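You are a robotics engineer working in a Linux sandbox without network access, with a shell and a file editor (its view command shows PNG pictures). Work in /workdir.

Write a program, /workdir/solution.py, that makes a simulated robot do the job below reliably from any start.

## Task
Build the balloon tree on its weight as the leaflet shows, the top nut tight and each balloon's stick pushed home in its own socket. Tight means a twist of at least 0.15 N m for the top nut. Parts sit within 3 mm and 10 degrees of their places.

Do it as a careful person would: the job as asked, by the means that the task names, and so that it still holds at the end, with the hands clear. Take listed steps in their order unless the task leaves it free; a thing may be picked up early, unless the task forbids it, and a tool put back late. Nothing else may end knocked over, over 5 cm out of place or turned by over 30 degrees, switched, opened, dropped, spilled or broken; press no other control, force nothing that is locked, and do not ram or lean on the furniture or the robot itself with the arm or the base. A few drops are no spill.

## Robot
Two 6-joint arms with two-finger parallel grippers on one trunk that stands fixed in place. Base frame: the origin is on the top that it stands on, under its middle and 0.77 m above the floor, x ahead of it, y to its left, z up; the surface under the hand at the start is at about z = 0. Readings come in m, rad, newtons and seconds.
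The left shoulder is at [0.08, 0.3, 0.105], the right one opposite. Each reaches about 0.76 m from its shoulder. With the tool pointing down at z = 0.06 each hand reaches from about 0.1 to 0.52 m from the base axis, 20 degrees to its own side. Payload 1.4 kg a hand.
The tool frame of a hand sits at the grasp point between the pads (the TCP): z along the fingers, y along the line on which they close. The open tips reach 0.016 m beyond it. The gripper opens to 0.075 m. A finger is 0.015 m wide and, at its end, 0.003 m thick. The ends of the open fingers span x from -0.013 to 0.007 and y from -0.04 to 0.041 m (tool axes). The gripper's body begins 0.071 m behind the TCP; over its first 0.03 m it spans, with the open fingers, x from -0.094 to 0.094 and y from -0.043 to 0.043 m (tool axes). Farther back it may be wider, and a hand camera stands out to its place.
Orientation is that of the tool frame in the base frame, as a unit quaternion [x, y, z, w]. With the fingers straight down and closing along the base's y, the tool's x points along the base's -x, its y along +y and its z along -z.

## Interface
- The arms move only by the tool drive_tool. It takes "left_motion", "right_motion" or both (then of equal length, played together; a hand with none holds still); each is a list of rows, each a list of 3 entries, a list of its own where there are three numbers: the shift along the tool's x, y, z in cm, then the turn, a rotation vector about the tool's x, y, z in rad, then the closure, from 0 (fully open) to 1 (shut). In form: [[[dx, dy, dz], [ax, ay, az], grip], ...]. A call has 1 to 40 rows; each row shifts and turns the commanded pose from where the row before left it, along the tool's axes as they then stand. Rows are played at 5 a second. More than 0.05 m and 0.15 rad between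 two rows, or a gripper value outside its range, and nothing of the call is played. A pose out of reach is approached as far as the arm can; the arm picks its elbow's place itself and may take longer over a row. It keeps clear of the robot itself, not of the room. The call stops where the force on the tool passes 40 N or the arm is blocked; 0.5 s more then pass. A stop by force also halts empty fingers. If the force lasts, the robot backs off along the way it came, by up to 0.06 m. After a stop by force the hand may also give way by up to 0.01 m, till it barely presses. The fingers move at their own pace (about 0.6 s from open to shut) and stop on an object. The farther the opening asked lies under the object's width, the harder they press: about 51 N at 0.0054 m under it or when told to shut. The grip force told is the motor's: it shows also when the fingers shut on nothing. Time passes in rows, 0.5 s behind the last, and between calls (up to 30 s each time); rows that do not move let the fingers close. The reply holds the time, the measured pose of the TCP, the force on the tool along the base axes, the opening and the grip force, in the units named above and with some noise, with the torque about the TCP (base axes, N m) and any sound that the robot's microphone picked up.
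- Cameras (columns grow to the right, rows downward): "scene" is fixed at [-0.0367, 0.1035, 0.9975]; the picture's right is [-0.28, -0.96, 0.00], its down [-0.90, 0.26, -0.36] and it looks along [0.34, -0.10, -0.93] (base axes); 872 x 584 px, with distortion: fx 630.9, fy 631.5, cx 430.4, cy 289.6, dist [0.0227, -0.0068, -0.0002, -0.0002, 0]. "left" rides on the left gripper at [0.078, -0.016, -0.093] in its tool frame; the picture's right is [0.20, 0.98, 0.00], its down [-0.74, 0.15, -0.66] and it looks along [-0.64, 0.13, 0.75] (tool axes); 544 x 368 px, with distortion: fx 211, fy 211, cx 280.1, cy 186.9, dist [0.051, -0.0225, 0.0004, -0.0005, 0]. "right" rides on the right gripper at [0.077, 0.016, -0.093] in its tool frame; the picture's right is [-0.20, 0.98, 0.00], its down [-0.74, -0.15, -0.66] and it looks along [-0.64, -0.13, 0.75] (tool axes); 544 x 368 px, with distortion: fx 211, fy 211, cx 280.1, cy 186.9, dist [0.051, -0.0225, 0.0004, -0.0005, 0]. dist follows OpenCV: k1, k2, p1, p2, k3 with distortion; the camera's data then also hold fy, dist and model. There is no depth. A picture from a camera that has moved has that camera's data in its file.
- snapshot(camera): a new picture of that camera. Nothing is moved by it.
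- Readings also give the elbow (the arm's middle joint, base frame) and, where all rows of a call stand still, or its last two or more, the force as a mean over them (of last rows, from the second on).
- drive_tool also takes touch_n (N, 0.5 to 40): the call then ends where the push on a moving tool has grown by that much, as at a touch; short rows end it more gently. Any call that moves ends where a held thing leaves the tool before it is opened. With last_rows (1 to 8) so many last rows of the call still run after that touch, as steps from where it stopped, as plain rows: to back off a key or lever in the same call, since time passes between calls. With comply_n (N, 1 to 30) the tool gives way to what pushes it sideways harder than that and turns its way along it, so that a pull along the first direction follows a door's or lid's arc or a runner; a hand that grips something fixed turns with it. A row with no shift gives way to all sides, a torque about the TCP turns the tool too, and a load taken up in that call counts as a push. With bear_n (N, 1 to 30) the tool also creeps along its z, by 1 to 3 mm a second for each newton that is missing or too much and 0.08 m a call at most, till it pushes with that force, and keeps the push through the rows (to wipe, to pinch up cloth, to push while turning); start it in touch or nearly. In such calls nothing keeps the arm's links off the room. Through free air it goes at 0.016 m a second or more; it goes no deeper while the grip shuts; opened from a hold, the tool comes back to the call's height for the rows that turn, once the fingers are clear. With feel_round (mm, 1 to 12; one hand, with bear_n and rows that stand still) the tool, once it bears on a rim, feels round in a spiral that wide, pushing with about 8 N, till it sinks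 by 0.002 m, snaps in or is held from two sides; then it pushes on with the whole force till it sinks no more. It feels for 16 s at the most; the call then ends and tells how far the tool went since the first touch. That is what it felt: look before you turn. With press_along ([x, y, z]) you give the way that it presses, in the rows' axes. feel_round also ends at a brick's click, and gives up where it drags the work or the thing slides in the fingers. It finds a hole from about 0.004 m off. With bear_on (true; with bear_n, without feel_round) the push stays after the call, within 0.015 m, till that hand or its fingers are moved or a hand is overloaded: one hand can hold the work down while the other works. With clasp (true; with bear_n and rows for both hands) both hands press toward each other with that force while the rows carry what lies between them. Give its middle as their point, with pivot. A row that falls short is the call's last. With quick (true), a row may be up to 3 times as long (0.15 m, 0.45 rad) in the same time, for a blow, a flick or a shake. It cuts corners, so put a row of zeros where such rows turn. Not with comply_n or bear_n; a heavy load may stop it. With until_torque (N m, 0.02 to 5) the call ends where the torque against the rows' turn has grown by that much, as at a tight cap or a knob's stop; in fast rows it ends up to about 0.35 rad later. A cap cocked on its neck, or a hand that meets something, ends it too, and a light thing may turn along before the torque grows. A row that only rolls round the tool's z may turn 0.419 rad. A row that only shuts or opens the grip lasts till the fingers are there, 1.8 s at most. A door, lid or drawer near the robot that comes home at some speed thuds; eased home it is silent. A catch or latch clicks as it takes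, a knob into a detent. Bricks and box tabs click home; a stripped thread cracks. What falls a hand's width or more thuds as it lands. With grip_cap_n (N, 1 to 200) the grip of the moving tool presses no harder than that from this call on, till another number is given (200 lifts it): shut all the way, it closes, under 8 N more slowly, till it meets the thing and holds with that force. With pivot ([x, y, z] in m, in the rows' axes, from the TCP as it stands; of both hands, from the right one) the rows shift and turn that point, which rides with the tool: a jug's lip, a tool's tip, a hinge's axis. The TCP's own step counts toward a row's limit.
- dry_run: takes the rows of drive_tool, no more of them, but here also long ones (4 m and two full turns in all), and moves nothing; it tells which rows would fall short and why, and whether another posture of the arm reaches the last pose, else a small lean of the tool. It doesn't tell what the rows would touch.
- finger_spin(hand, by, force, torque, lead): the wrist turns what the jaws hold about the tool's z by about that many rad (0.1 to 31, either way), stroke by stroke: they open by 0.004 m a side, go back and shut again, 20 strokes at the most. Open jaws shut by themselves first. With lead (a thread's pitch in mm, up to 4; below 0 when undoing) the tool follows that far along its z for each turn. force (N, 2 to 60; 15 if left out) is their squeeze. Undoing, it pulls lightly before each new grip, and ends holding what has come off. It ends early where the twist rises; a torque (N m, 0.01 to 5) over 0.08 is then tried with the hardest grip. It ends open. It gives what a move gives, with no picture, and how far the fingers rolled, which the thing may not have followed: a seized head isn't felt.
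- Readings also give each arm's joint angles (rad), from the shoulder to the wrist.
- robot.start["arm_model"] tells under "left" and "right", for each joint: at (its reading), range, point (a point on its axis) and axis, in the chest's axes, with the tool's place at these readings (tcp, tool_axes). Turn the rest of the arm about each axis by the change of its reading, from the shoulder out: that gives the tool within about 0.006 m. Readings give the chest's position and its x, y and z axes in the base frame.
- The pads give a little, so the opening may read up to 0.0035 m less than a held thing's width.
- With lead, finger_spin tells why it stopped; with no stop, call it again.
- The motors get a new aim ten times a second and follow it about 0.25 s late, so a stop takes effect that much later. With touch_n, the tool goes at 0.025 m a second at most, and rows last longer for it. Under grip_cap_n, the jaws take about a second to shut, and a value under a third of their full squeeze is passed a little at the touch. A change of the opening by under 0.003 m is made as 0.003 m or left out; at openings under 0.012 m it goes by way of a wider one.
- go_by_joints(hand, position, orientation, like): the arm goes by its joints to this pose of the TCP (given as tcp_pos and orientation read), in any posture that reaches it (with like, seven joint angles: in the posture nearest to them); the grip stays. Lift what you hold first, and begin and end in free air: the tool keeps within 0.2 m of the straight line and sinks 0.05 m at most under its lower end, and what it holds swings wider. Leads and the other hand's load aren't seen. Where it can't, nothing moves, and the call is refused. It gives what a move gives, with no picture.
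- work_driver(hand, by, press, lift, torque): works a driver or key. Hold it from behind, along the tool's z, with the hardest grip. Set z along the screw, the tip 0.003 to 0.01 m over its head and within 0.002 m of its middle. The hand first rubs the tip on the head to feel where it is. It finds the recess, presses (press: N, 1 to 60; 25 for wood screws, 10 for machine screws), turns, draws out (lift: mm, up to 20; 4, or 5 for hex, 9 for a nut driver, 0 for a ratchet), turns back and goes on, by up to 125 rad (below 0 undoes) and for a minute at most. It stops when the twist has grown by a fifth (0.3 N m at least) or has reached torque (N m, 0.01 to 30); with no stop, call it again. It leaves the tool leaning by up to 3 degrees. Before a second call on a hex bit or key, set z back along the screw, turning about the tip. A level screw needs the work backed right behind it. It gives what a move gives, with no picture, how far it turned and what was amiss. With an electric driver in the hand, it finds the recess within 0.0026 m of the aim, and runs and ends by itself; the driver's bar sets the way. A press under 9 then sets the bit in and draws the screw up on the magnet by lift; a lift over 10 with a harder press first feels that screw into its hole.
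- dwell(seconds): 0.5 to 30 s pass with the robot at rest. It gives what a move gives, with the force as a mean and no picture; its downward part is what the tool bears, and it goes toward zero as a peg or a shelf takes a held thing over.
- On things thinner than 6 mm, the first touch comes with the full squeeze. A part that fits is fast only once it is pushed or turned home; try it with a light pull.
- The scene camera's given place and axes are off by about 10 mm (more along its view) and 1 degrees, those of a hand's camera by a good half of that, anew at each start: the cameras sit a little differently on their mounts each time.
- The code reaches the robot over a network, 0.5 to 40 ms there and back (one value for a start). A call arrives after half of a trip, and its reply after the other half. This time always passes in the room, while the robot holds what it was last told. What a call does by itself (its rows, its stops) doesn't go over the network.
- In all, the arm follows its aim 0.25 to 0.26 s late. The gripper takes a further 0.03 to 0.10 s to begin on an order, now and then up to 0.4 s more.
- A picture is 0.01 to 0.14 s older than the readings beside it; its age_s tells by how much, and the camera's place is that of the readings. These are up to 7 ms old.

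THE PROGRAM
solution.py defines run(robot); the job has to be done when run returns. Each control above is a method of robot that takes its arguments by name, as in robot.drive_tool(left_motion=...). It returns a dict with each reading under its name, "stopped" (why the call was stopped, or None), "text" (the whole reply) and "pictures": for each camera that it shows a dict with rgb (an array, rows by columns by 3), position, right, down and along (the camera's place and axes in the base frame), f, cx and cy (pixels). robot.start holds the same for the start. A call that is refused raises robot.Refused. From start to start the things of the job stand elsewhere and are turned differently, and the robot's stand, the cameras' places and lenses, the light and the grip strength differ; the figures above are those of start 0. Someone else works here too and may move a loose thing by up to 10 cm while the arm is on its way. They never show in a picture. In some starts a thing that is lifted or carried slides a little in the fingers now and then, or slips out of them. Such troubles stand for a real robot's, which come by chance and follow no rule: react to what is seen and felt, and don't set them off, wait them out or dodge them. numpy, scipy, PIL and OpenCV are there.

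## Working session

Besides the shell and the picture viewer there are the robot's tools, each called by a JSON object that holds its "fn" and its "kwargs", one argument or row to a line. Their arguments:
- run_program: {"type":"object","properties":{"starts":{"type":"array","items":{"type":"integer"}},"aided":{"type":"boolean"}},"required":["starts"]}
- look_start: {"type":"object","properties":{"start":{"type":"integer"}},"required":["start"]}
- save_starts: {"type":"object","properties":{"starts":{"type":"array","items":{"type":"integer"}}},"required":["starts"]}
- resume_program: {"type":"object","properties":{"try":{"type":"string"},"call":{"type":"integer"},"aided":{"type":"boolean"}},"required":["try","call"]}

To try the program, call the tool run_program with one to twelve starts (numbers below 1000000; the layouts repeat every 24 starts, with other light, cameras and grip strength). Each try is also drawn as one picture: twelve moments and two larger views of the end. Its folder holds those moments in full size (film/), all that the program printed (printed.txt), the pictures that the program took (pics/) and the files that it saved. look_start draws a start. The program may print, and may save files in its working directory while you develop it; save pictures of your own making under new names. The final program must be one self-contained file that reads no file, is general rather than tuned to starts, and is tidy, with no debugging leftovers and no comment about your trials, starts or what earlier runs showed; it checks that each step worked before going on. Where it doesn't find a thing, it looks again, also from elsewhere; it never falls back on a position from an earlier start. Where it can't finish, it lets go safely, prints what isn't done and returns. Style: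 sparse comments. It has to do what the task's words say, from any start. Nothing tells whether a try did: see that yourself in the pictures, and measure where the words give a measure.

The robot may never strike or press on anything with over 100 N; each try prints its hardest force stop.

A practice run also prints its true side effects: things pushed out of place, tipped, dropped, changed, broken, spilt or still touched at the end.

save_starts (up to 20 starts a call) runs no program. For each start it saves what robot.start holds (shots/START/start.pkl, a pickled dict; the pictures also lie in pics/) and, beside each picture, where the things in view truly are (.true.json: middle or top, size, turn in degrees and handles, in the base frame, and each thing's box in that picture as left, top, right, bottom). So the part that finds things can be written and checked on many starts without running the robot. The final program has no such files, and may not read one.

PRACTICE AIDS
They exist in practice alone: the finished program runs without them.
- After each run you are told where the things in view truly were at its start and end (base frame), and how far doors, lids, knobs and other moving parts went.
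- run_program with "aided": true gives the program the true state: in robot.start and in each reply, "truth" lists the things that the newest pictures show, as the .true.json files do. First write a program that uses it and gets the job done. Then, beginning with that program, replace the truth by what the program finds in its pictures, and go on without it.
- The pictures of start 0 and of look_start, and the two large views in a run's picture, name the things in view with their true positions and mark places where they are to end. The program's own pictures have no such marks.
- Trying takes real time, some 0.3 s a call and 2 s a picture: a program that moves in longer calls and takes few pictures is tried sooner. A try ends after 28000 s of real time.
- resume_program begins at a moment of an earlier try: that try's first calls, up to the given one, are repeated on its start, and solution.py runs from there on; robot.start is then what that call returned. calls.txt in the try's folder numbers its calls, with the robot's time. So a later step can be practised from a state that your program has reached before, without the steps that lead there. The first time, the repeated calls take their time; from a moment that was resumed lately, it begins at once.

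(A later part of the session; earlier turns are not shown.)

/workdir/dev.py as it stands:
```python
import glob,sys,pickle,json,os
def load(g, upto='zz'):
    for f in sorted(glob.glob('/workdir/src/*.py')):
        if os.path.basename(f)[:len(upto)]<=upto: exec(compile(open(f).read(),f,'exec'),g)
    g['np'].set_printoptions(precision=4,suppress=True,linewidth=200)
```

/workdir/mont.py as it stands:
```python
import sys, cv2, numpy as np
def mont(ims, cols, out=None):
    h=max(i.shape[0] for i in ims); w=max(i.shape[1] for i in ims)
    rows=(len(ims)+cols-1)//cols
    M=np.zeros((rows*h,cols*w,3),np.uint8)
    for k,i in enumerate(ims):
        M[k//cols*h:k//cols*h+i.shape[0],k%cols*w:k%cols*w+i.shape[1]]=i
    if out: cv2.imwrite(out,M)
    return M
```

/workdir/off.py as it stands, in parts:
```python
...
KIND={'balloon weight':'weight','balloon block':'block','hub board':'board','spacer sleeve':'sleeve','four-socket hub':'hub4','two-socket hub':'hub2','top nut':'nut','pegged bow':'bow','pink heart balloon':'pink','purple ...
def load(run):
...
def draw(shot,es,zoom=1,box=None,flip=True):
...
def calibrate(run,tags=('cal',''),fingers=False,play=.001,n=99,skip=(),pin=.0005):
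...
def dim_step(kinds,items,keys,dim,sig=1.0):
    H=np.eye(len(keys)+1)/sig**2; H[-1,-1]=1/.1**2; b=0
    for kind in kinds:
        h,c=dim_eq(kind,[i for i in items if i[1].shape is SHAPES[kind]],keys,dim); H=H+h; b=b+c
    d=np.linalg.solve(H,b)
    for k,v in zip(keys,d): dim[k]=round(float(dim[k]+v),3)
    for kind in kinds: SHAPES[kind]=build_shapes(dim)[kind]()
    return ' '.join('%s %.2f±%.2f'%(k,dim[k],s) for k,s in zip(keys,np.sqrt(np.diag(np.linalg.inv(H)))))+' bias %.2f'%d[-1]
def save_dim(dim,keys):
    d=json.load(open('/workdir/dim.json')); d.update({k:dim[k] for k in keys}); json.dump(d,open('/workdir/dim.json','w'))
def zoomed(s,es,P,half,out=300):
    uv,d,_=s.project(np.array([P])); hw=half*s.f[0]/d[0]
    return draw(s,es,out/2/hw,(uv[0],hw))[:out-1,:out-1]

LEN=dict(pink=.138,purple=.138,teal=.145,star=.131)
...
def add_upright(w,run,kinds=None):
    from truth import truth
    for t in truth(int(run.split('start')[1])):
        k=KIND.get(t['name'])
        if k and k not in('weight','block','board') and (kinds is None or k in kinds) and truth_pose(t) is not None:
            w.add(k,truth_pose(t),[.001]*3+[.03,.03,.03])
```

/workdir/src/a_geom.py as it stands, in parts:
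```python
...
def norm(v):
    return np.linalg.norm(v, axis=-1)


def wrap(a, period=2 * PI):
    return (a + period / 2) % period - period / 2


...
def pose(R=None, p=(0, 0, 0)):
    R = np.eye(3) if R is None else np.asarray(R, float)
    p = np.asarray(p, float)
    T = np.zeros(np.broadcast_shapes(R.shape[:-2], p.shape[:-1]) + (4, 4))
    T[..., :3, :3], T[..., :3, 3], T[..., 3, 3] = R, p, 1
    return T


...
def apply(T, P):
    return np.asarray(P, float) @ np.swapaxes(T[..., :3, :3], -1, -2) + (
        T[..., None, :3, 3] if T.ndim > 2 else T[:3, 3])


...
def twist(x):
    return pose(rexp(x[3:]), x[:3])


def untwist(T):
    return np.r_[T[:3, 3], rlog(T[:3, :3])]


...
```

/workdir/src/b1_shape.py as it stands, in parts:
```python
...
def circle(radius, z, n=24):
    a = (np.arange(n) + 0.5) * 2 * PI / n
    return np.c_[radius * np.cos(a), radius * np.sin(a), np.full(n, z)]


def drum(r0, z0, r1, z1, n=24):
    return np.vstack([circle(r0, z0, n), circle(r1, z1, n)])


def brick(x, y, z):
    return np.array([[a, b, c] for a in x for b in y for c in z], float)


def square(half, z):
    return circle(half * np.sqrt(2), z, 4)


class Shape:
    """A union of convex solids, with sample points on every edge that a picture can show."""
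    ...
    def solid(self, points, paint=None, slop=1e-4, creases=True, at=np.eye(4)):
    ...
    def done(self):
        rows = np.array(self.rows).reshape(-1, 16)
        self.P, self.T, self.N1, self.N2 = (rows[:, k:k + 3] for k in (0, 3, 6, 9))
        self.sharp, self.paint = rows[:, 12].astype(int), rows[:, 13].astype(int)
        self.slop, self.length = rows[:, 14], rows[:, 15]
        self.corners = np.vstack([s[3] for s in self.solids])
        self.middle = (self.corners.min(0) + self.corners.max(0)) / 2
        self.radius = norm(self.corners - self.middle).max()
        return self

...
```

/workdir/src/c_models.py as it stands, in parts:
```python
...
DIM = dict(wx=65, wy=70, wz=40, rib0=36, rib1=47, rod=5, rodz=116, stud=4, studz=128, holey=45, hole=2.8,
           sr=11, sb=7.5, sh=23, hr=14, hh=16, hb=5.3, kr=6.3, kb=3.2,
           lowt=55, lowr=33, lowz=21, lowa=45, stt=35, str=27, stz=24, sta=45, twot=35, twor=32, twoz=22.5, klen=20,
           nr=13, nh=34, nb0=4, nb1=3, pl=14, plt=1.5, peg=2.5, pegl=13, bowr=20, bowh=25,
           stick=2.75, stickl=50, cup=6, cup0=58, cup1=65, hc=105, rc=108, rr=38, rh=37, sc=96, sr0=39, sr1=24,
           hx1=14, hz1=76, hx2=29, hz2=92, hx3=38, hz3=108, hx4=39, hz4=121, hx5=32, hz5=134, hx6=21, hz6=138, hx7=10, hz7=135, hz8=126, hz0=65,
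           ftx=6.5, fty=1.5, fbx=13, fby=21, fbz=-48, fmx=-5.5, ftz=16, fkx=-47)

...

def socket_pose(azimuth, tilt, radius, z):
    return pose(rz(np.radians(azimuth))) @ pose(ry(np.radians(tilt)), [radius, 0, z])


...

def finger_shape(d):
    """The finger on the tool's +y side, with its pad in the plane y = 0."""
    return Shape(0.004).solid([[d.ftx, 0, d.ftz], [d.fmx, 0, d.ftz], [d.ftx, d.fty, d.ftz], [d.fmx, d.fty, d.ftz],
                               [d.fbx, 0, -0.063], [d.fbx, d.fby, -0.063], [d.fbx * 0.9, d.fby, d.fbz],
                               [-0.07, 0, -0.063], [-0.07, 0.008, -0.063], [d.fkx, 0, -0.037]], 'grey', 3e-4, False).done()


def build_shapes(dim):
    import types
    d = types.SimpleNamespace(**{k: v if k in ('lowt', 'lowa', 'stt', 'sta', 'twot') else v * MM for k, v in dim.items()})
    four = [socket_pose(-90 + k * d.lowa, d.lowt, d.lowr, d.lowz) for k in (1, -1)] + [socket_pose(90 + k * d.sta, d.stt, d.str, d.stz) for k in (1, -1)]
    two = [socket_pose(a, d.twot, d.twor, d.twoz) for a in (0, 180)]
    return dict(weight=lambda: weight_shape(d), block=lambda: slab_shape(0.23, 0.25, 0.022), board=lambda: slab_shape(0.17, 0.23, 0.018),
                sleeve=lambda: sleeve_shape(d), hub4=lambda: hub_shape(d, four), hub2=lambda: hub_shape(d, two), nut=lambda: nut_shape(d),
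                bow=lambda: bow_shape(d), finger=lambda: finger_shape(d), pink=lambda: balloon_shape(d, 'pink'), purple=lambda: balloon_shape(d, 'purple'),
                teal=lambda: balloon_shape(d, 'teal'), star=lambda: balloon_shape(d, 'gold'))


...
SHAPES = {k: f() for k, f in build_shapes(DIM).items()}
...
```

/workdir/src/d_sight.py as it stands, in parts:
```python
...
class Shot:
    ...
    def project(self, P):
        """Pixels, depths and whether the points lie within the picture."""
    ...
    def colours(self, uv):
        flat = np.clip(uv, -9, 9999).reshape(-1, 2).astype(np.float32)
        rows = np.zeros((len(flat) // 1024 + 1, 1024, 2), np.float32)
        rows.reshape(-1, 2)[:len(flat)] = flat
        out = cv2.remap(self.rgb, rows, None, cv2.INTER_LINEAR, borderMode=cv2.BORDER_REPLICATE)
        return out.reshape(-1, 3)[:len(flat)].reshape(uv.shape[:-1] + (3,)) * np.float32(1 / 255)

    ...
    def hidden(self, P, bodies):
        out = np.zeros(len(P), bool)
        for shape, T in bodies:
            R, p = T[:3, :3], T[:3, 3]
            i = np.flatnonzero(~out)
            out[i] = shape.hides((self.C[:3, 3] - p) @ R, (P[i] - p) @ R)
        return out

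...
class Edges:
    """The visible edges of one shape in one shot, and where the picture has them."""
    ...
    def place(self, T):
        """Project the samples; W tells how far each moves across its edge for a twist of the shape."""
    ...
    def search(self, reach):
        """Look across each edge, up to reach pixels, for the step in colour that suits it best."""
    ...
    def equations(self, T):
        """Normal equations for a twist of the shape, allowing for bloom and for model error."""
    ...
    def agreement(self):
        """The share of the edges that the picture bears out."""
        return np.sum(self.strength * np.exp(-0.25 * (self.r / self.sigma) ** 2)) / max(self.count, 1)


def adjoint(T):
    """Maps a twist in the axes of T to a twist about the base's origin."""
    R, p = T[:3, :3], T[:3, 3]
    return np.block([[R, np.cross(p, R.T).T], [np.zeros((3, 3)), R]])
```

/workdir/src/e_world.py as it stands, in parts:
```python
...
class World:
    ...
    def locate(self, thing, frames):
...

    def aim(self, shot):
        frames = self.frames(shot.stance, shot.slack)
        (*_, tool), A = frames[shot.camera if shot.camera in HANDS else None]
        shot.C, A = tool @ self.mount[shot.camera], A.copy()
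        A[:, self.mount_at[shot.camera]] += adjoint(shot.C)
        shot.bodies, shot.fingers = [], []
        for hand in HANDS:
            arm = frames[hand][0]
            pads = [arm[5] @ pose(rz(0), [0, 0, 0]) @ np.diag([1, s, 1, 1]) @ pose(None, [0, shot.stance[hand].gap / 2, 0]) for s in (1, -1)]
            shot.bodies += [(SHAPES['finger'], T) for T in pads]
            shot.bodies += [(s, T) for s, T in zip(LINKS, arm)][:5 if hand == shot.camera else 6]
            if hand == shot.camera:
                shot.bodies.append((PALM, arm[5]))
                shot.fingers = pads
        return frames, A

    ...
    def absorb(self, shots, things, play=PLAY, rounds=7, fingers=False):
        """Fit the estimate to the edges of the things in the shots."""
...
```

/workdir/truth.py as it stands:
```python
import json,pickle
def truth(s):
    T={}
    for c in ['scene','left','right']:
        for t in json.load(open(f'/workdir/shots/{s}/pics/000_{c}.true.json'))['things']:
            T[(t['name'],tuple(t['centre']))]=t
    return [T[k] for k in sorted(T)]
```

View /workdir/v/b.png

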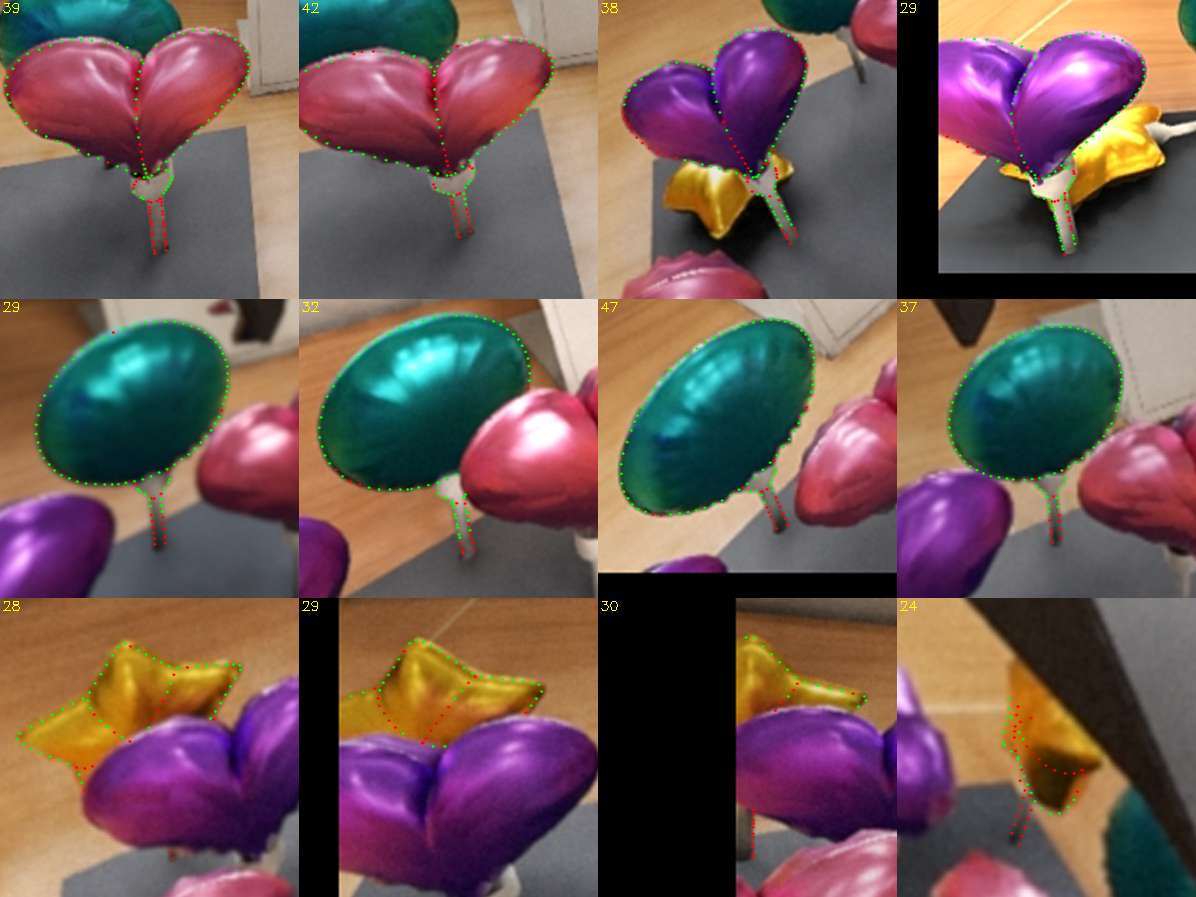

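```bash
cd /workdir && python3 - <<'EOF'
s=open('src/b1_shape.py').read()
s=s.replace("""        rows = np.array(self.rows).reshape(-1, 16)
""","""        rows = np.array(self.rows).reshape(-1, 16)
        touched = sum((rows[:, :3] @ s[0][:, :3].T + s[0][:, 3]).max(1) < 1e-5 for s in self.solids)
        rows = rows[touched < 2]
""")
open('src/b1_shape.py','w').write(s)
s=open('src/e_world.py').read()
s=s.replace("""    def aim(self, shot):""","""    def attach(self, thing, parent, stances):
        \"\"\"Let the thing ride on a hand or on another thing from now on (None: it stays put).\"\"\"
        frames, n = self.frames(stances), len(self.cov)
        T, before = self.locate(thing, frames)
        thing.parent, thing.T = parent, np.eye(4)
        thing.T = inv(self.locate(thing, frames)[0]) @ T
        F = np.eye(n)
        F[thing.at] += (adjoint(inv(T)) @ (before - self.locate(thing, frames)[1]))[:, :n]
        self.cov = F @ self.cov @ F.T

    def aim(self, shot):""")
open('src/e_world.py','w').write(s)
import json
d=json.load(open('dim.json')); d.update(stickl=51,cup=7,cup0=60,cup1=64,stick=2.8,hx1=13,hz1=78); json.dump(d,open('dim.json','w'))
EOF
cat > t8.py <<'EOF'
from off import *
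dim=dict(DIM); keys='stick stickl cup cup0 cup1 hz0 hx2 hx3 hx4 hz4 hx5 hz6'.split()
W=[]
for run in('009_start2','009_start3','009_start4'):
    w,shots,cal,E,tr=calibrate(run); add_upright(w,run,LEN)
    w.absorb([s for s in shots if 'balloon' in s.tag],w.things,.001)
    held=[s for s in shots if s.tag=='held'][0]; tcp=fk('left',held.stance['left'].q)[:3,3]
    th=min([t for t in w.things if t.kind=='purple'],key=lambda t:norm(t.T[:2,3]-tcp[:2])); w.attach(th,'left',held.stance)
    print(untwist(th.T)); th.T[1,3]=0
    w.cov[th.at,th.at]+=adjoint(pose(None,[0,0,.11]))@np.diag(np.square([.004]*3+[.1]*3))@adjoint(pose(None,[0,0,.11])).T
    W.append((run,w,[s for s in shots if s.tag=='shown']+[s for s in shots if s.tag=='held'][2:],w.cov.copy(),th))
for it in range(6):
    items=[]; ims=[]
    for run,w,cl,cov,th in W:
        for t in w.things: t.shape=SHAPES[t.kind]
        w.cov=cov.copy(); E=w.absorb(cl,[th],.001,9)
        for (s,k),e in E.items():
            T=w.locate(th,w.frames(s.stance,s.slack))[0]
            items.append(((run,(.01,.01,.01,.1,.1,.1)),e,T))
            if s.tag=='shown': ims.append(zoomed(s,[e],apply(T,[0,0,.04]),.05,300))
    r=dim_step(['purple'],items,keys,dim,2)
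    if it%5==0: print(r)
print([untwist(x[4].T) for x in W])
save_dim(dim,keys); mont(ims[::2][:5],5,'v/b.png')
# fingers
dim=dict(DIM); keys='ftx fty fbx fby fbz fmx ftz fkx'.split(); ims=[]
w,shots,cal,E,tr=calibrate('006_start13',fingers=True); w2,shots2,cal2,E2,tr=calibrate('009_start3',fingers=True)
for c,EE in((cal[5],E),(cal[50],E),(cal2[3],E2)): ims.append(draw(c,[EE[c,0],EE[c,1]]))
mont(ims,3,'v/a.png')
EOF
python3 t8.py
```

```text
[ 0.0025 -0.0011  0.1139  0.0682 -3.1085 -0.0107]
[-0.0058 -0.0025  0.1135 -0.0549  3.0966  0.0406]
[ 0.0002  0.0049  0.1114 -0.0064 -3.1112  0.0417]
stick 3.08±0.06 stickl 51.79±0.26 cup 7.91±0.15 cup0 60.40±0.43 cup1 63.34±0.26 hz0 67.27±0.96 hx2 37.04±0.34 hx3 40.82±0.26 hx4 41.23±0.40 hz4 123.68±1.00 hx5 34.35±0.39 hz6 139.48±0.44 bias 0.10
stick 3.08±0.05 stickl 52.71±0.18 cup 8.07±0.09 cup0 60.81±0.22 cup1 64.99±0.20 hz0 73.23±0.37 hx2 36.58±0.26 hx3 39.86±0.30 hx4 40.87±0.34 hz4 124.16±0.71 hx5 33.20±0.40 hz6 139.44±0.33 bias 0.14
[array([ 0.0038,  0.0007,  0.1119,  0.0762, -3.1306,  0.0053]), array([-0.0044, -0.0002,  0.1121, -0.0583,  3.0945,  0.0059]), array([ 0.0039,  0.0018,  0.1092,  0.026 , -3.1114,  0.0333])]
```

View /workdir/v/b.png

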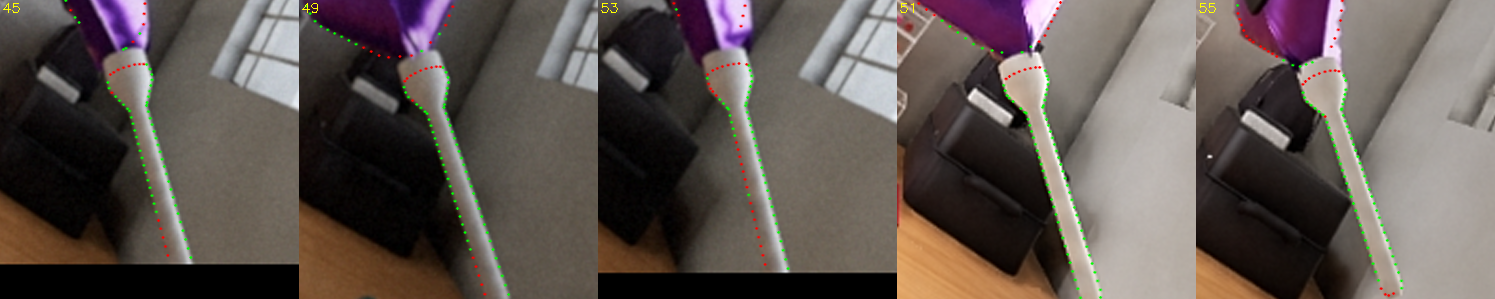

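View /workdir/v/a.png

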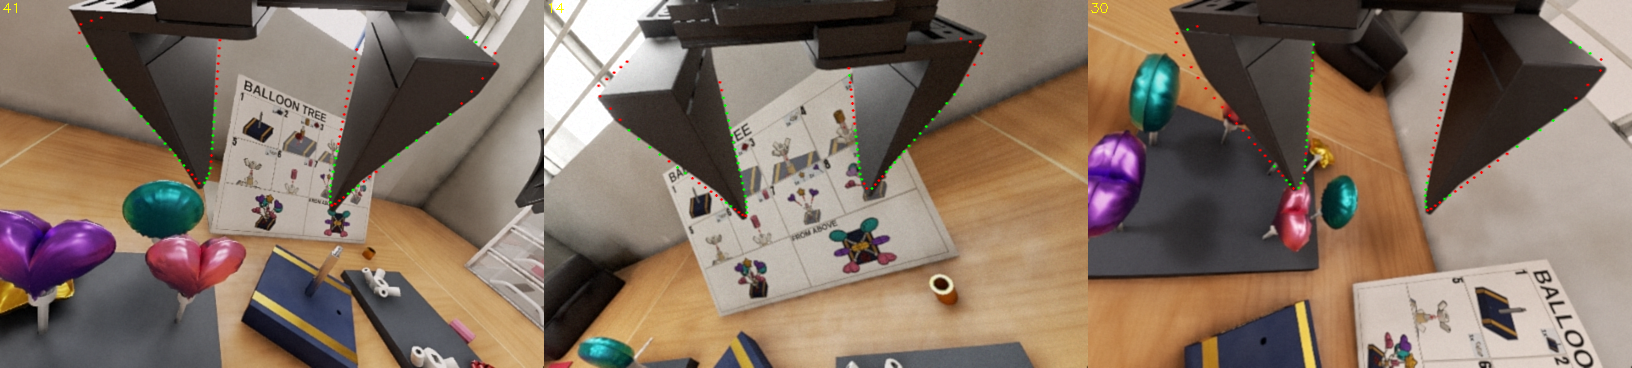

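```bash
cd /workdir && python3 - <<'EOF'
import json,re
d=json.load(open('dim.json')); d.update(stickl=52.5,cup=8,cup0=61,cup1=70,stick=3,hz0=69,hz6=138.5,hx1=13,hz1=80); json.dump(d,open('dim.json','w'))
s=open('src/c_models.py').read()
a=s.index('def finger_shape'); b=s.index('def build_shapes')
s=s[:a]+'''def finger_shape(d):
    """The finger on the tool's +y side, with its pad in the plane y = 0."""
    cuts = [[[xp, 0, z], [xp, yp, z], [xm, 0, z], [xm, ym, z]] for z, xp, yp, xm, ym in (
        (d.ftz, d.xp0, d.yp0, d.xm0, d.yp0), (0.012, d.xp1, d.yp1, d.xm1, 0.003), (-0.003, d.xp2, d.yp2, d.xm2, 0.004), (-0.022, d.xp3, d.yp3, d.xm3, 0.005),
        (-0.046, d.xp4, d.yp4, d.xm4, 0.008), (-0.063, 0.013, 0.023, -0.08, 0.012))]
    s = Shape(0.003)
    for k in range(5):
        s.solid(cuts[k] + cuts[k + 1], 'grey' if k < 4 else None, 1e-4, False)
    return s.done()


'''+s[b:]
s=s.replace("ftx=6.5, fty=1.5, fbx=13, fby=21, fbz=-48, fmx=-5.5, ftz=16, fkx=-47","ftz=16,xp0=6,yp0=1.5,xm0=-5,xp1=6.8,yp1=2.5,xm1=-8,xp2=8,yp2=5,xm2=-20,xp3=9.6,yp3=10.5,xm3=-35,xp4=11.5,yp4=20,xm4=-54")
open('src/c_models.py','w').write(s)
EOF
cat > t9.py <<'EOF'
from off import *
dim=dict(DIM); keys=['ftz']+[a+str(k) for k in range(5) for a in('xp','yp','xm')]
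W=[]
for run in('006_start13','006_start6','006_start18','008_start23','008_start5','008_start8','009_start3','009_start2'):
    w,shots,cal,E,tr=calibrate(run)
    for h in HANDS:
        W.append((run+h,w,h,[s for s in shots if s.camera==h and s.tag=='fingers'][1:3]+[s for s in cal if s.camera==h][:3]))
    for s in shots: w.aim(s)
for it in range(10):
    items=[]; ims=[]; offs=[]
    for g,w,h,cl in W:
        M=w.mount[h]; x=np.zeros(6); S=w.cov[w.mount_at[h],w.mount_at[h]]+np.eye(6)*1e-8
        for r in(12,7,4,2.5,2):
            H=np.linalg.inv(S); b=-H@x; es=[]
            for s in cl:
                w.aim(s); s.C=s.C@twist(x); A=-adjoint(s.C)
                for T in s.fingers:
                    e=Edges(s,SHAPES['finger'],T,[q for q in s.bodies if q[1] is not T]); e.place(T); e.search(r); a,c=e.equations(T); H+=A.T@a@A; b+=A.T@c; es.append((s,e,T))
            x+=np.linalg.solve(H,b)
        offs.append(x); items+=[(((g,k),(1e-5,)*6),e,T) for k,(s,e,T) in enumerate(es)]
        ims.append(draw(es[-1][0],[es[-1][1],es[-2][1]])[130:]); ims.append(draw(es[0][0],[es[0][1],es[1][1]])[:])
    r=dim_step(['finger'],items,keys,dim,1)
    if it%9==0: print(r); print(np.mean(offs,0),np.std(offs,0),np.mean([i[1].agreement() for i in items]))
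save_dim(dim,keys); mont([i[:240] for i in ims[1::2][4:10]],3,'v/a.png')
EOF
python3 t9.py
```

```text
ftz 16.05±0.15 xp0 6.18±0.10 yp0 2.72±0.22 xm0 -4.28±0.24 xp1 6.81±0.19 yp1 3.01±0.17 xm1 -8.37±0.24 xp2 6.98±0.15 yp2 5.59±0.14 xm2 -20.66±0.22 xp3 9.75±0.20 yp3 9.97±0.19 xm3 -34.08±0.22 xp4 12.01±0.23 yp4 19.22±0.23 xm4 -52.37±0.30 bias -0.02
[ 0.0001 -0.0012  0.001  -0.     -0.0005  0.    ] [0.001  0.0007 0.0007 0.0011 0.0038 0.004 ] 0.42077689366593796
ftz 17.42±0.14 xp0 5.86±0.08 yp0 2.71±0.10 xm0 -4.63±0.24 xp1 6.45±0.15 yp1 3.54±0.12 xm1 -10.33±0.24 xp2 5.46±0.11 yp2 6.47±0.10 xm2 -22.11±0.20 xp3 6.77±0.12 yp3 11.71±0.13 xm3 -35.02±0.19 xp4 6.53±0.14 yp4 22.24±0.15 xm4 -52.42±0.24 bias -0.18
[ 0.0002 -0.0017  0.0018  0.0006 -0.0009  0.0013] [0.0008 0.0007 0.0008 0.0008 0.0042 0.006 ] 0.6456955443162061
```

View /workdir/v/a.png

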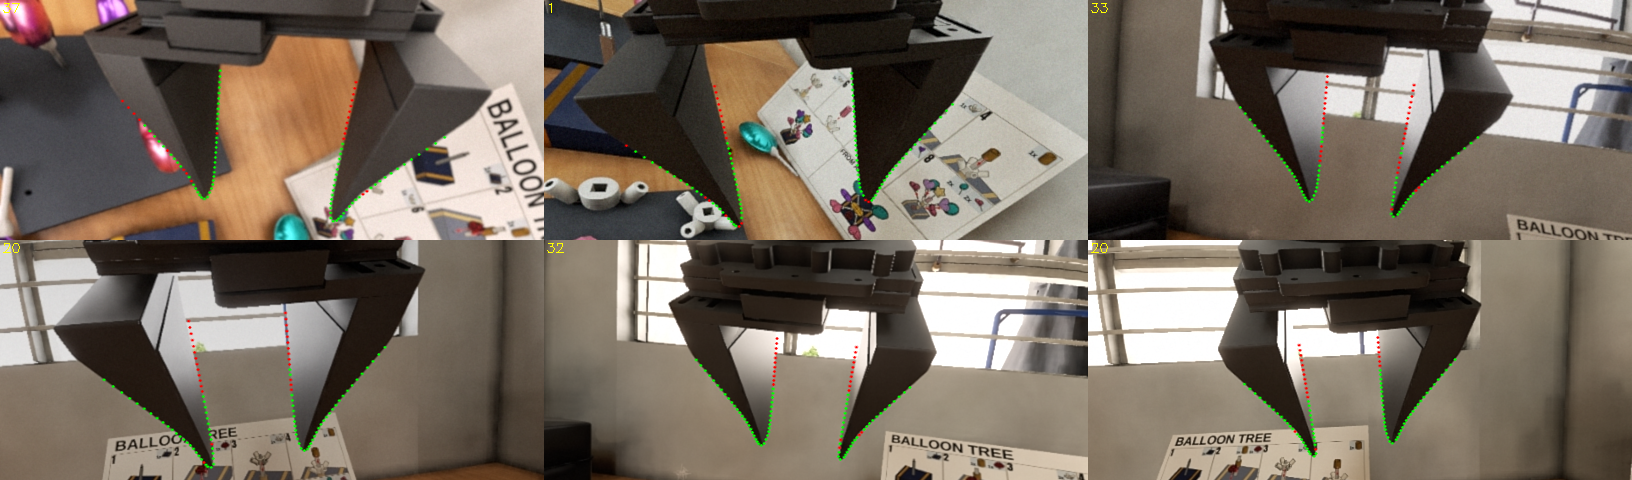

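```bash
cd /workdir && python3 - <<'EOF'
import json
d=json.load(open('dim.json')); d.update(ftz=16,xp0=6,xp1=6.8,xp2=6.8,xp3=6.8,xp4=6.8,yp4=22,yp3=11.5); json.dump(d,open('dim.json','w'))
s=open('t9.py').read()
s=s.replace("for it in range(10):","mean=np.zeros(6)\nfor it in range(8):").replace("        offs.append(x);","""        for s,e,T in es: w.aim(s); s.C=s.C@twist(x-mean); e.place(T); e.search(3)
        offs.append(x);""").replace("    r=dim_step","    mean=np.mean(offs,0)\n    if it==0: continue\n    r=dim_step").replace("it%9==0","it%6==1").replace("if it%6==1","if it==7")
s=s.replace("for a in('xp','yp','xm')]","for a in('yp','xm')]+['xp0']")
open('t9.py','w').write(s)
EOF
python3 t9.py
```

```text
ftz 14.83±0.15 yp0 2.98±0.16 xm0 -4.24±0.31 yp1 2.76±0.07 xm1 -7.64±0.25 yp2 4.79±0.07 xm2 -20.06±0.21 yp3 10.46±0.07 xm3 -32.90±0.19 yp4 20.97±0.07 xm4 -49.79±0.25 xp0 5.98±0.08 bias -0.02
[ 0.0002 -0.0004  0.0006  0.0002 -0.001   0.0011] [0.0008 0.0007 0.0008 0.0006 0.0043 0.0059] 0.6765002866192036
```

```bash
cd /workdir && cat > t10.py <<'EOF'
from off import *
from truth import truth
rng=np.random.default_rng(0); S=[]
def surface(shape,k,n):
    c=shape.solids[k][3]; w=rng.dirichlet(np.ones(len(c))*.6/len(c)*4,n); return c.mean(0)+(w@c-c.mean(0))*.85
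for run in('006_start13','006_start6','006_start18','008_start23','008_start5','008_start8','009_start3','009_start2','009_start4'):
    w,shots,cal,E,tr=calibrate(run); add_upright(w,run)
    cl=[s for s in shots if s.tag not in('held','shown','mutual','fingers') and (s.camera!='scene' or s.n<2)]
    if len(cl)>60: cl=cl[::2]
    w.absorb(cl,w.things,.001)
    loose=[(KIND[t['name']],np.array(t['centre'])) for t in truth(int(run.split('start')[1])) if t['name'] in KIND and t['tilt']>8]
    ball=lambda r: Shape(1).solid(drum(r,-.016,r,.016,8)).done()
    for s in cl:
        bodies=s.bodies+[(t.shape,t.T) for t in w.things]+[(ball(.08 if k in LEN else .022),pose(None,c)) for k,c in loose]
        def take(label,P,own):
            uv,d,ok=s.project(P); P,uv=P[ok],uv[ok]
            if len(P): uv=uv[~s.hidden(P,[b for b in bodies if b[1] is not own and not(own is not None and norm(b[1][:3,3]-own[:3,3])<1e-9)])]
            if len(uv): S.append((label,run+s.camera,s.colours(uv)))
        for t in w.things:
            if t.kind in LEN: take({'star':'gold'}.get(t.kind,t.kind),apply(t.T,np.vstack([surface(t.shape,k,30) for k in range(2,len(t.shape.solids))])),t.T); take('stick',apply(t.T,np.c_[np.zeros((10,2)),rng.uniform(.03,.06,10)]),t.T)
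            elif t.kind=='bow': take('red',apply(t.T,surface(t.shape,2,30)),t.T)
            elif t.kind in('hub4','hub2'): take('white',apply(t.T,np.vstack([surface(t.shape,k,10) for k in range(len(t.shape.solids))])),t.T)
            elif t.kind in('sleeve','nut'): take({'nut':'rose'}.get(t.kind,t.kind),apply(t.T,surface(t.shape,0,40)),t.T)
            elif t.kind=='weight': take('navy',apply(t.T,rng.uniform([-.04,-.06,.035],[.04,.06,.035],(40,3))),t.T); take('ribbon',apply(t.T,rng.uniform([.047,-.06,.035],[.053,.06,.035],(20,3))*np.c_[rng.choice([-1,1],20),np.ones((20,2))]),t.T)
            else: take('grey',apply(t.T,rng.uniform([-.08,-.11,.021],[.08,.11,.021],(60,3))),t.T)
        for k,c in loose:
            if k in('nut','sleeve','bow') and not(run=='009_start4' and k=='nut'): take({'nut':'rose','bow':'red'}.get(k,k),c+rng.uniform(-.005,.005,(30,3)),pose(None,c))
        take('wood',rng.uniform([.12,-.45,.0005],[.48,.5,.0005],(300,3)),None)
pickle.dump(S,open('colours.pkl','wb'))
EOF
python3 t10.py && cat > t11.py <<'EOF'
from off import *
S=pickle.load(open('colours.pkl','rb')); ims=[]
for lab in('wood','grey','navy','white','stick','gold','sleeve','ribbon','red','rose','pink','purple','teal'):
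    c=np.vstack([s[2] for s in S if s[0]==lab]); c=c[np.random.permutation(len(c))[:6000]]; h,s,v=cv2.cvtColor(c[None],cv2.COLOR_RGB2HSV)[0].T
    im=np.full((400,200,3),230,np.uint8); h0={'teal':170,'purple':280,'navy':230,'grey':200,'red':350,'rose':340,'pink':340}.get(lab,30); k=100/60 if lab not in('grey','white','stick') else 100/180
    for g in range(0,200,20): im[g]=im[200+g]=200; im[200:,g]=200
    for g in range(-180,180,10 if k>1 else 60): 
        if 0<=100+g*k<200: im[:200,int(100+g*k)]=200
    X=np.clip(100+wrap(h-h0,360)*k,0,199).astype(int); Y=(199-s*199).astype(int)
    im[Y,X]=c[:,::-1]*200; im[200+Y,(v*199).astype(int)]=c[:,::-1]*200
    cv2.putText(im,'%s %d'%(lab,h0),(2,12),0,.45,(0,0,0)); im[:,0]=0; im[200]=0; ims.append(im)
mont(ims,7,'v/a.png')
for cam in sorted(set(s[1] for s in S))[::3]:
    g=np.median(np.vstack([s[2] for s in S if s[0]=='grey' and s[1]==cam]),0); wd=np.median(np.vstack([s[2] for s in S if s[0]=='wood' and s[1]==cam]),0); print(cam,g/g[1],wd/wd[1],round(g[1],2),round(wd[1],2))
EOF
python3 t11.py
```

```text
006_start13left [0.9884 1.     1.0581] [1.236  1.     0.6708] 0.34 0.63
006_start18left [1.0435 1.     1.0435] [1.4265 1.     0.6103] 0.27 0.53
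006_start6left [1.0465 1.     1.0233] [1.2619 1.     0.6548] 0.34 0.66
008_start23left [0.9875 1.     1.0625] [1.2583 1.     0.6954] 0.31 0.59
008_start5left [1.0167 1.     1.    ] [1.4701 1.     0.5896] 0.24 0.53
008_start8left [0.875  1.     1.1406] [1.3362 1.     0.6809] 0.25 0.46
009_start2left [0.9714 1.     1.1143] [1.2967 1.     0.6667] 0.27 0.59
009_start3left [1.0645 1.     1.0645] [1.4264 1.     0.6264] 0.24 0.52
009_start4left [0.9947 1.     1.016 ] [1.3263 1.     0.6421] 0.37 0.75
```

View /workdir/v/a.png

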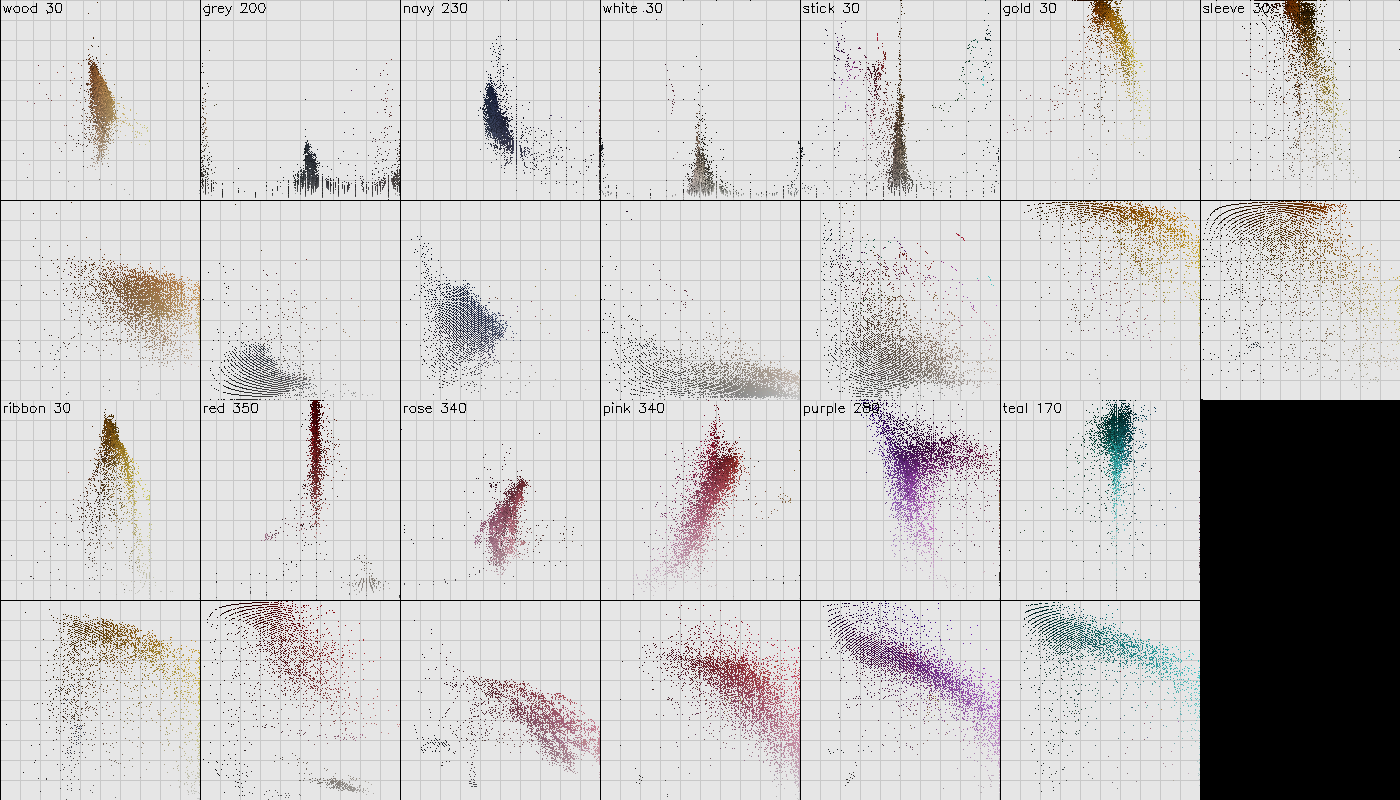

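```bash
cd /workdir && cat > src/b0_paint.py <<'EOF'


# ---------------------------------------------------------------- colours

PAINTS = ['wood', 'grey', 'navy', 'white', 'gold', 'red', 'rose', 'pink', 'purple', 'teal', 'any']
BOARD_TINT = np.array([0.98, 1, 1.07])


def paint_table():
    """For each paint, how well each of 32 x 32 x 32 colours suits it."""
    c = (np.indices((32, 32, 32)).reshape(3, -1).T + 0.5) / 32
    h, s, v = cv2.cvtColor(c[None].astype(np.float32), cv2.COLOR_RGB2HSV)[0].T

    def band(x, lo, hi=9, soft=0.1):
        return np.clip((x - lo) / soft + 0.5, 0, 1) * np.clip((hi - x) / soft + 0.5, 0, 1)

    def hue(lo, hi):
        return band(wrap(h - (lo + hi) / 2, 360), (lo - hi) / 2, (hi - lo) / 2, 7)

    gold = hue(14, 66) * band(s, 0.74 - 0.035 * np.clip(h - 39, 0, 12)) * band(v, 0.05)
    warm = hue(10, 70) * band(s, 0.07, 0.36, 0.08)
    return np.stack([
        hue(16, 48) * band(s, 0.24) * band(v, 0.25) * (1 - gold),
        band(s * v, -1, 0.1, 0.04) * band(s, -1, 0.45, 0.3) * band(v, -1, 0.56) * (1 - 0.6 * warm * band(v, 0.27)),
        hue(208, 258) * band(s, 0.28) * band(v, -1, 0.62) + 0.4 * band(v, -1, 0.1, 0.05),
        band(s, -1, 0.25) * band(v, 0.53) + 0.7 * warm * band(v, 0.24, 0.53),
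        gold,
        hue(350, 370) * band(s, 0.8 - 0.4 * v, 9, 0.15),
        hue(322, 358) * band(s, 0.13, 0.66),
        hue(324, 370) * band(s, 0.15) * band(v, 0.25),
        hue(256, 324) * band(s, 0.25) + 0.6 * hue(324, 340) * band(s, 0.6),
        hue(140, 202) * band(s, 0.3),
        np.full_like(h, 0.5)]).clip(0, 1).astype(np.float32)


PAINT_TABLE = paint_table()
PAINT = dict(zip(PAINTS, PAINT_TABLE))
GROUND = np.minimum(PAINT['wood'] + PAINT['grey'] + PAINT['navy'], 1)


def colour_code(rgb):
    c = np.clip(rgb * 32, 0, 31).astype(np.int16)
    return c[..., 0] * 1024 + c[..., 1] * 32 + c[..., 2]
EOF
python3 - <<'EOF'
s=open('/workdir/src/c_models.py').read()
s=s.replace("def socket_pose","""def leaflet_shape(d):
    side = [(d.ly0, 0), (d.ly1, d.lz), (d.ly1 + 0.003, d.lz), (d.ly0 + 0.003, 0)]
    s = Shape(0.008).solid([[x, y, z] for x in (-d.lx, d.lx) for y, z in side], 'white', 1e-3, False)
    return s.done()


def socket_pose""").replace("finger=lambda","leaflet=lambda: leaflet_shape(d), finger=lambda").replace("ftz=16,","lx=210,ly0=-96.5,ly1=30,lz=265,ftz=16,")
open('/workdir/src/c_models.py','w').write(s)
EOF
cat > t12.py <<'EOF'
from off import *
from truth import truth
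L=[[t for t in truth(s) if 'leaflet' in t['name']][0] for s in range(24)]
print(np.array([t['centre'][:2]+[t['yaw']] for t in L]).T)
print(set(t['name'] for s in range(24) for t in truth(s)))
w,shots,cal,E,tr=calibrate('009_start3'); t=L[3]
T=pose(rz(np.radians(t['yaw'])),t['centre'][:2]+[0]); ims=[]
for s in(cal[0],cal[2],cal[12]):
    w.aim(s); im=s.rgb[...,::-1].copy()
    for y1,c in((0,(0,0,255)),(.04,(0,255,0)),(.08,(255,0,0))):
        for x in(-.21,.21):
            uv,d,ok=s.project(apply(T,np.linspace([x,-.0965,0],[x,y1,.265],60)))
            for u in uv[ok]: cv2.circle(im,tuple(u.astype(int)),1,c,-1)
    ims.append(cv2.resize(im,(544,368)))
mont(ims,3,'v/a.png')
EOF
python3 t12.py
```

```text
Traceback (most recent call last):
  File "/workdir/t12.py", line 3, in <module>
    L=[[t for t in truth(s) if 'leaflet' in t['name']][0] for s in range(24)]
       ~~~~~~~~~~~~~~~~~~~~~~~~~~~~~~~~~~~~~~~~~~~~~~~^^^
IndexError: list index out of range
```

View /workdir/v/a.png

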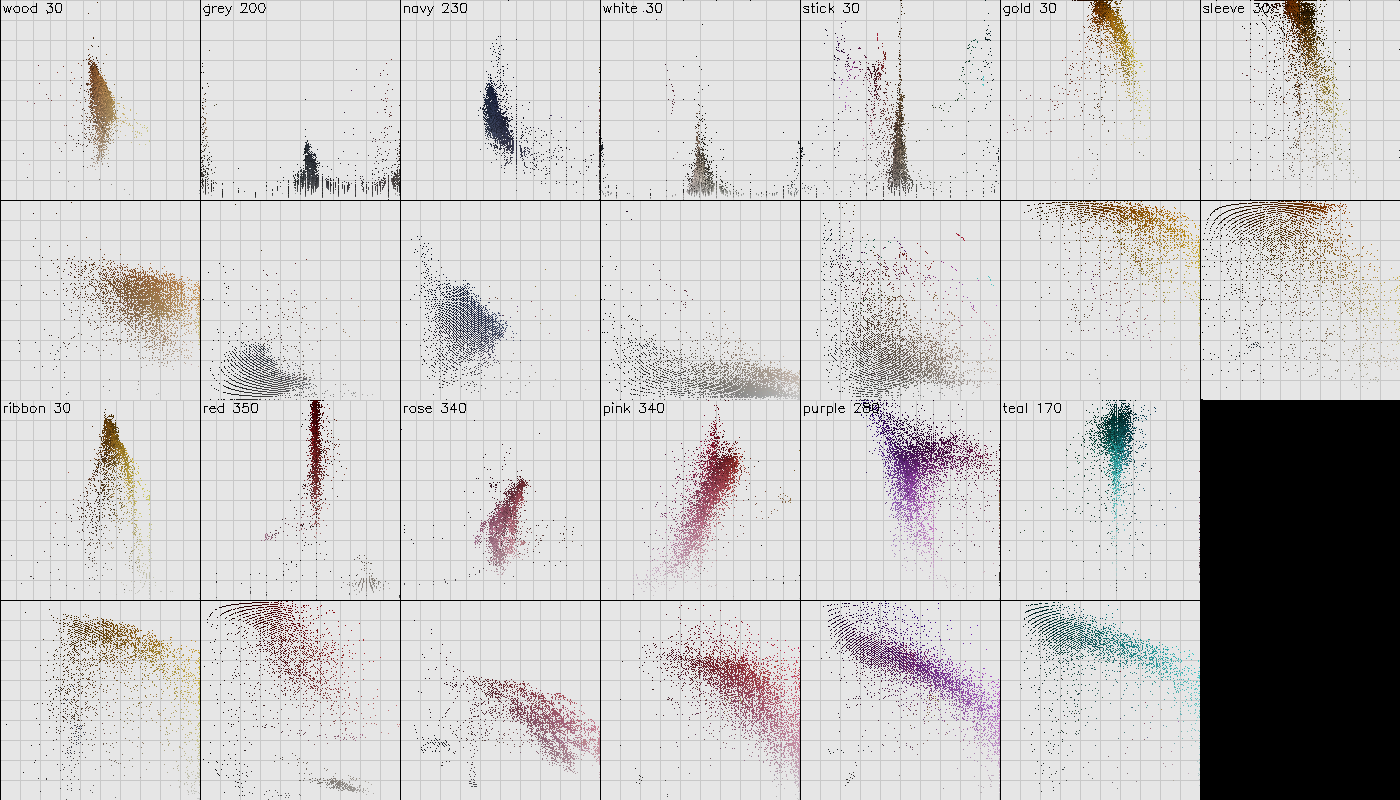

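```bash
cd /workdir && cat > t12.py <<'EOF'
from off import *
for f in sorted(glob.glob('runs/*/data.pkl')):
    D=pickle.load(open(f,'rb')); print(f,set((t['name'],tuple(t['centre']),t['yaw']) for s in D['shots'] if s['truth'] for t in s['truth'] if t['name'] not in KIND))
EOF
python3 t12.py; python3 -c "
import json
print(json.load(open('/workdir/shots/3/pics/000_scene.true.json')).keys())"; grep -rl leaflet shots/*/pics/*.true.json | head -3
```

```text
runs/005_start13/data.pkl set()
runs/006_start13/data.pkl {('balloon tree leaflet', (0.605, -0.083, 0.133), -88.0)}
runs/006_start18/data.pkl {('balloon tree leaflet', (0.654, -0.106, 0.133), -82.0)}
runs/006_start6/data.pkl {('balloon tree leaflet', (0.665, -0.068, 0.133), -71.0)}
runs/007_start23/data.pkl {('handbag hook', (-0.04, 0.447, 0.004), -90.0), ('balloon tree leaflet', (0.575, -0.224, 0.133), -90.0)}
runs/007_start5/data.pkl {('balloon tree leaflet', (0.605, -0.091, 0.133), -101.0), ('balloon tree leaflet', (0.601, -0.091, 0.133), -102.0), ('handbag hook', (-0.04, 0.547, 0.004), -90.0)}
runs/007_start8/data.pkl {('balloon tree leaflet', (0.649, -0.068, 0.133), -103.0), ('hair roller', (0.25, -0.754, 0.133), 180.0), ('handbag hook', (-0.04, 0.497, 0.004), -90.0)}
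dict_keys(['time_s', 'things'])
shots/16/pics/000_left.true.json
shots/16/pics/000_right.true.json
shots/16/pics/000_scene.true.jsonTraceback (most recent call last):
  File "/workdir/t12.py", line 3, in <module>
    D=pickle.load(open(f,'rb')); print(f,set((t['name'],tuple(t['centre']),t['yaw']) for s in D['shots'] if s['truth'] for t in s['truth'] if t['name'] not in KIND))
                                         ~~~^^^^^^^^^^^^^^^^^^^^^^^^^^^^^^^^^^^^^^^^^^^^^^^^^^^^^^^^^^^^^^^^^^^^^^^^^^^^^^^^^^^^^^^^^^^^^^^^^^^^^^^^^^^^^^^^^^^^^^^^
  File "/workdir/t12.py", line 3, in <genexpr>
    D=pickle.load(open(f,'rb')); print(f,set((t['name'],tuple(t['centre']),t['yaw']) for s in D['shots'] if s['truth'] for t in s['truth'] if t['name'] not in KIND))
                                                                           ~^^^^^^^
KeyError: 'yaw'
```

```bash
cd /workdir && cat > t12.py <<'EOF'
from off import *
from truth import truth
print(sorted(set((t['name'],tuple(np.round(t['centre'],2).tolist())) for s in range(40) for t in truth(s) if t['name'] not in KIND))[:60])
w,shots,cal,E,tr=calibrate('006_start6')
T=pose(rz(np.radians(-71)),[.665,-.068,0]); ims=[]
for s in sorted(cal,key=lambda s:-s.project(apply(T,brick((-.21,.21),(-.09,0.04),(0,.1,.2,.265))))[2].sum())[:3]:
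    im=s.rgb[...,::-1].copy()
    for y1,c in((0,(0,0,255)),(.04,(0,255,0)),(.08,(255,0,0))):
        for x in(-.21,.21):
            uv,d,ok=s.project(apply(T,np.linspace([x,-.0965,0],[x,y1,.265],40)))
            for u in uv[ok]: cv2.circle(im,tuple(u.astype(int)),1,c,-1)
    ims.append(cv2.resize(im,(544,368)))
mont(ims,3,'v/c.png')
EOF
python3 t12.py
```

```text
[('balloon tree leaflet', (0.59, -0.15, 0.13)), ('balloon tree leaflet', (0.61, -0.07, 0.13)), ('balloon tree leaflet', (0.62, -0.01, 0.13))]
```

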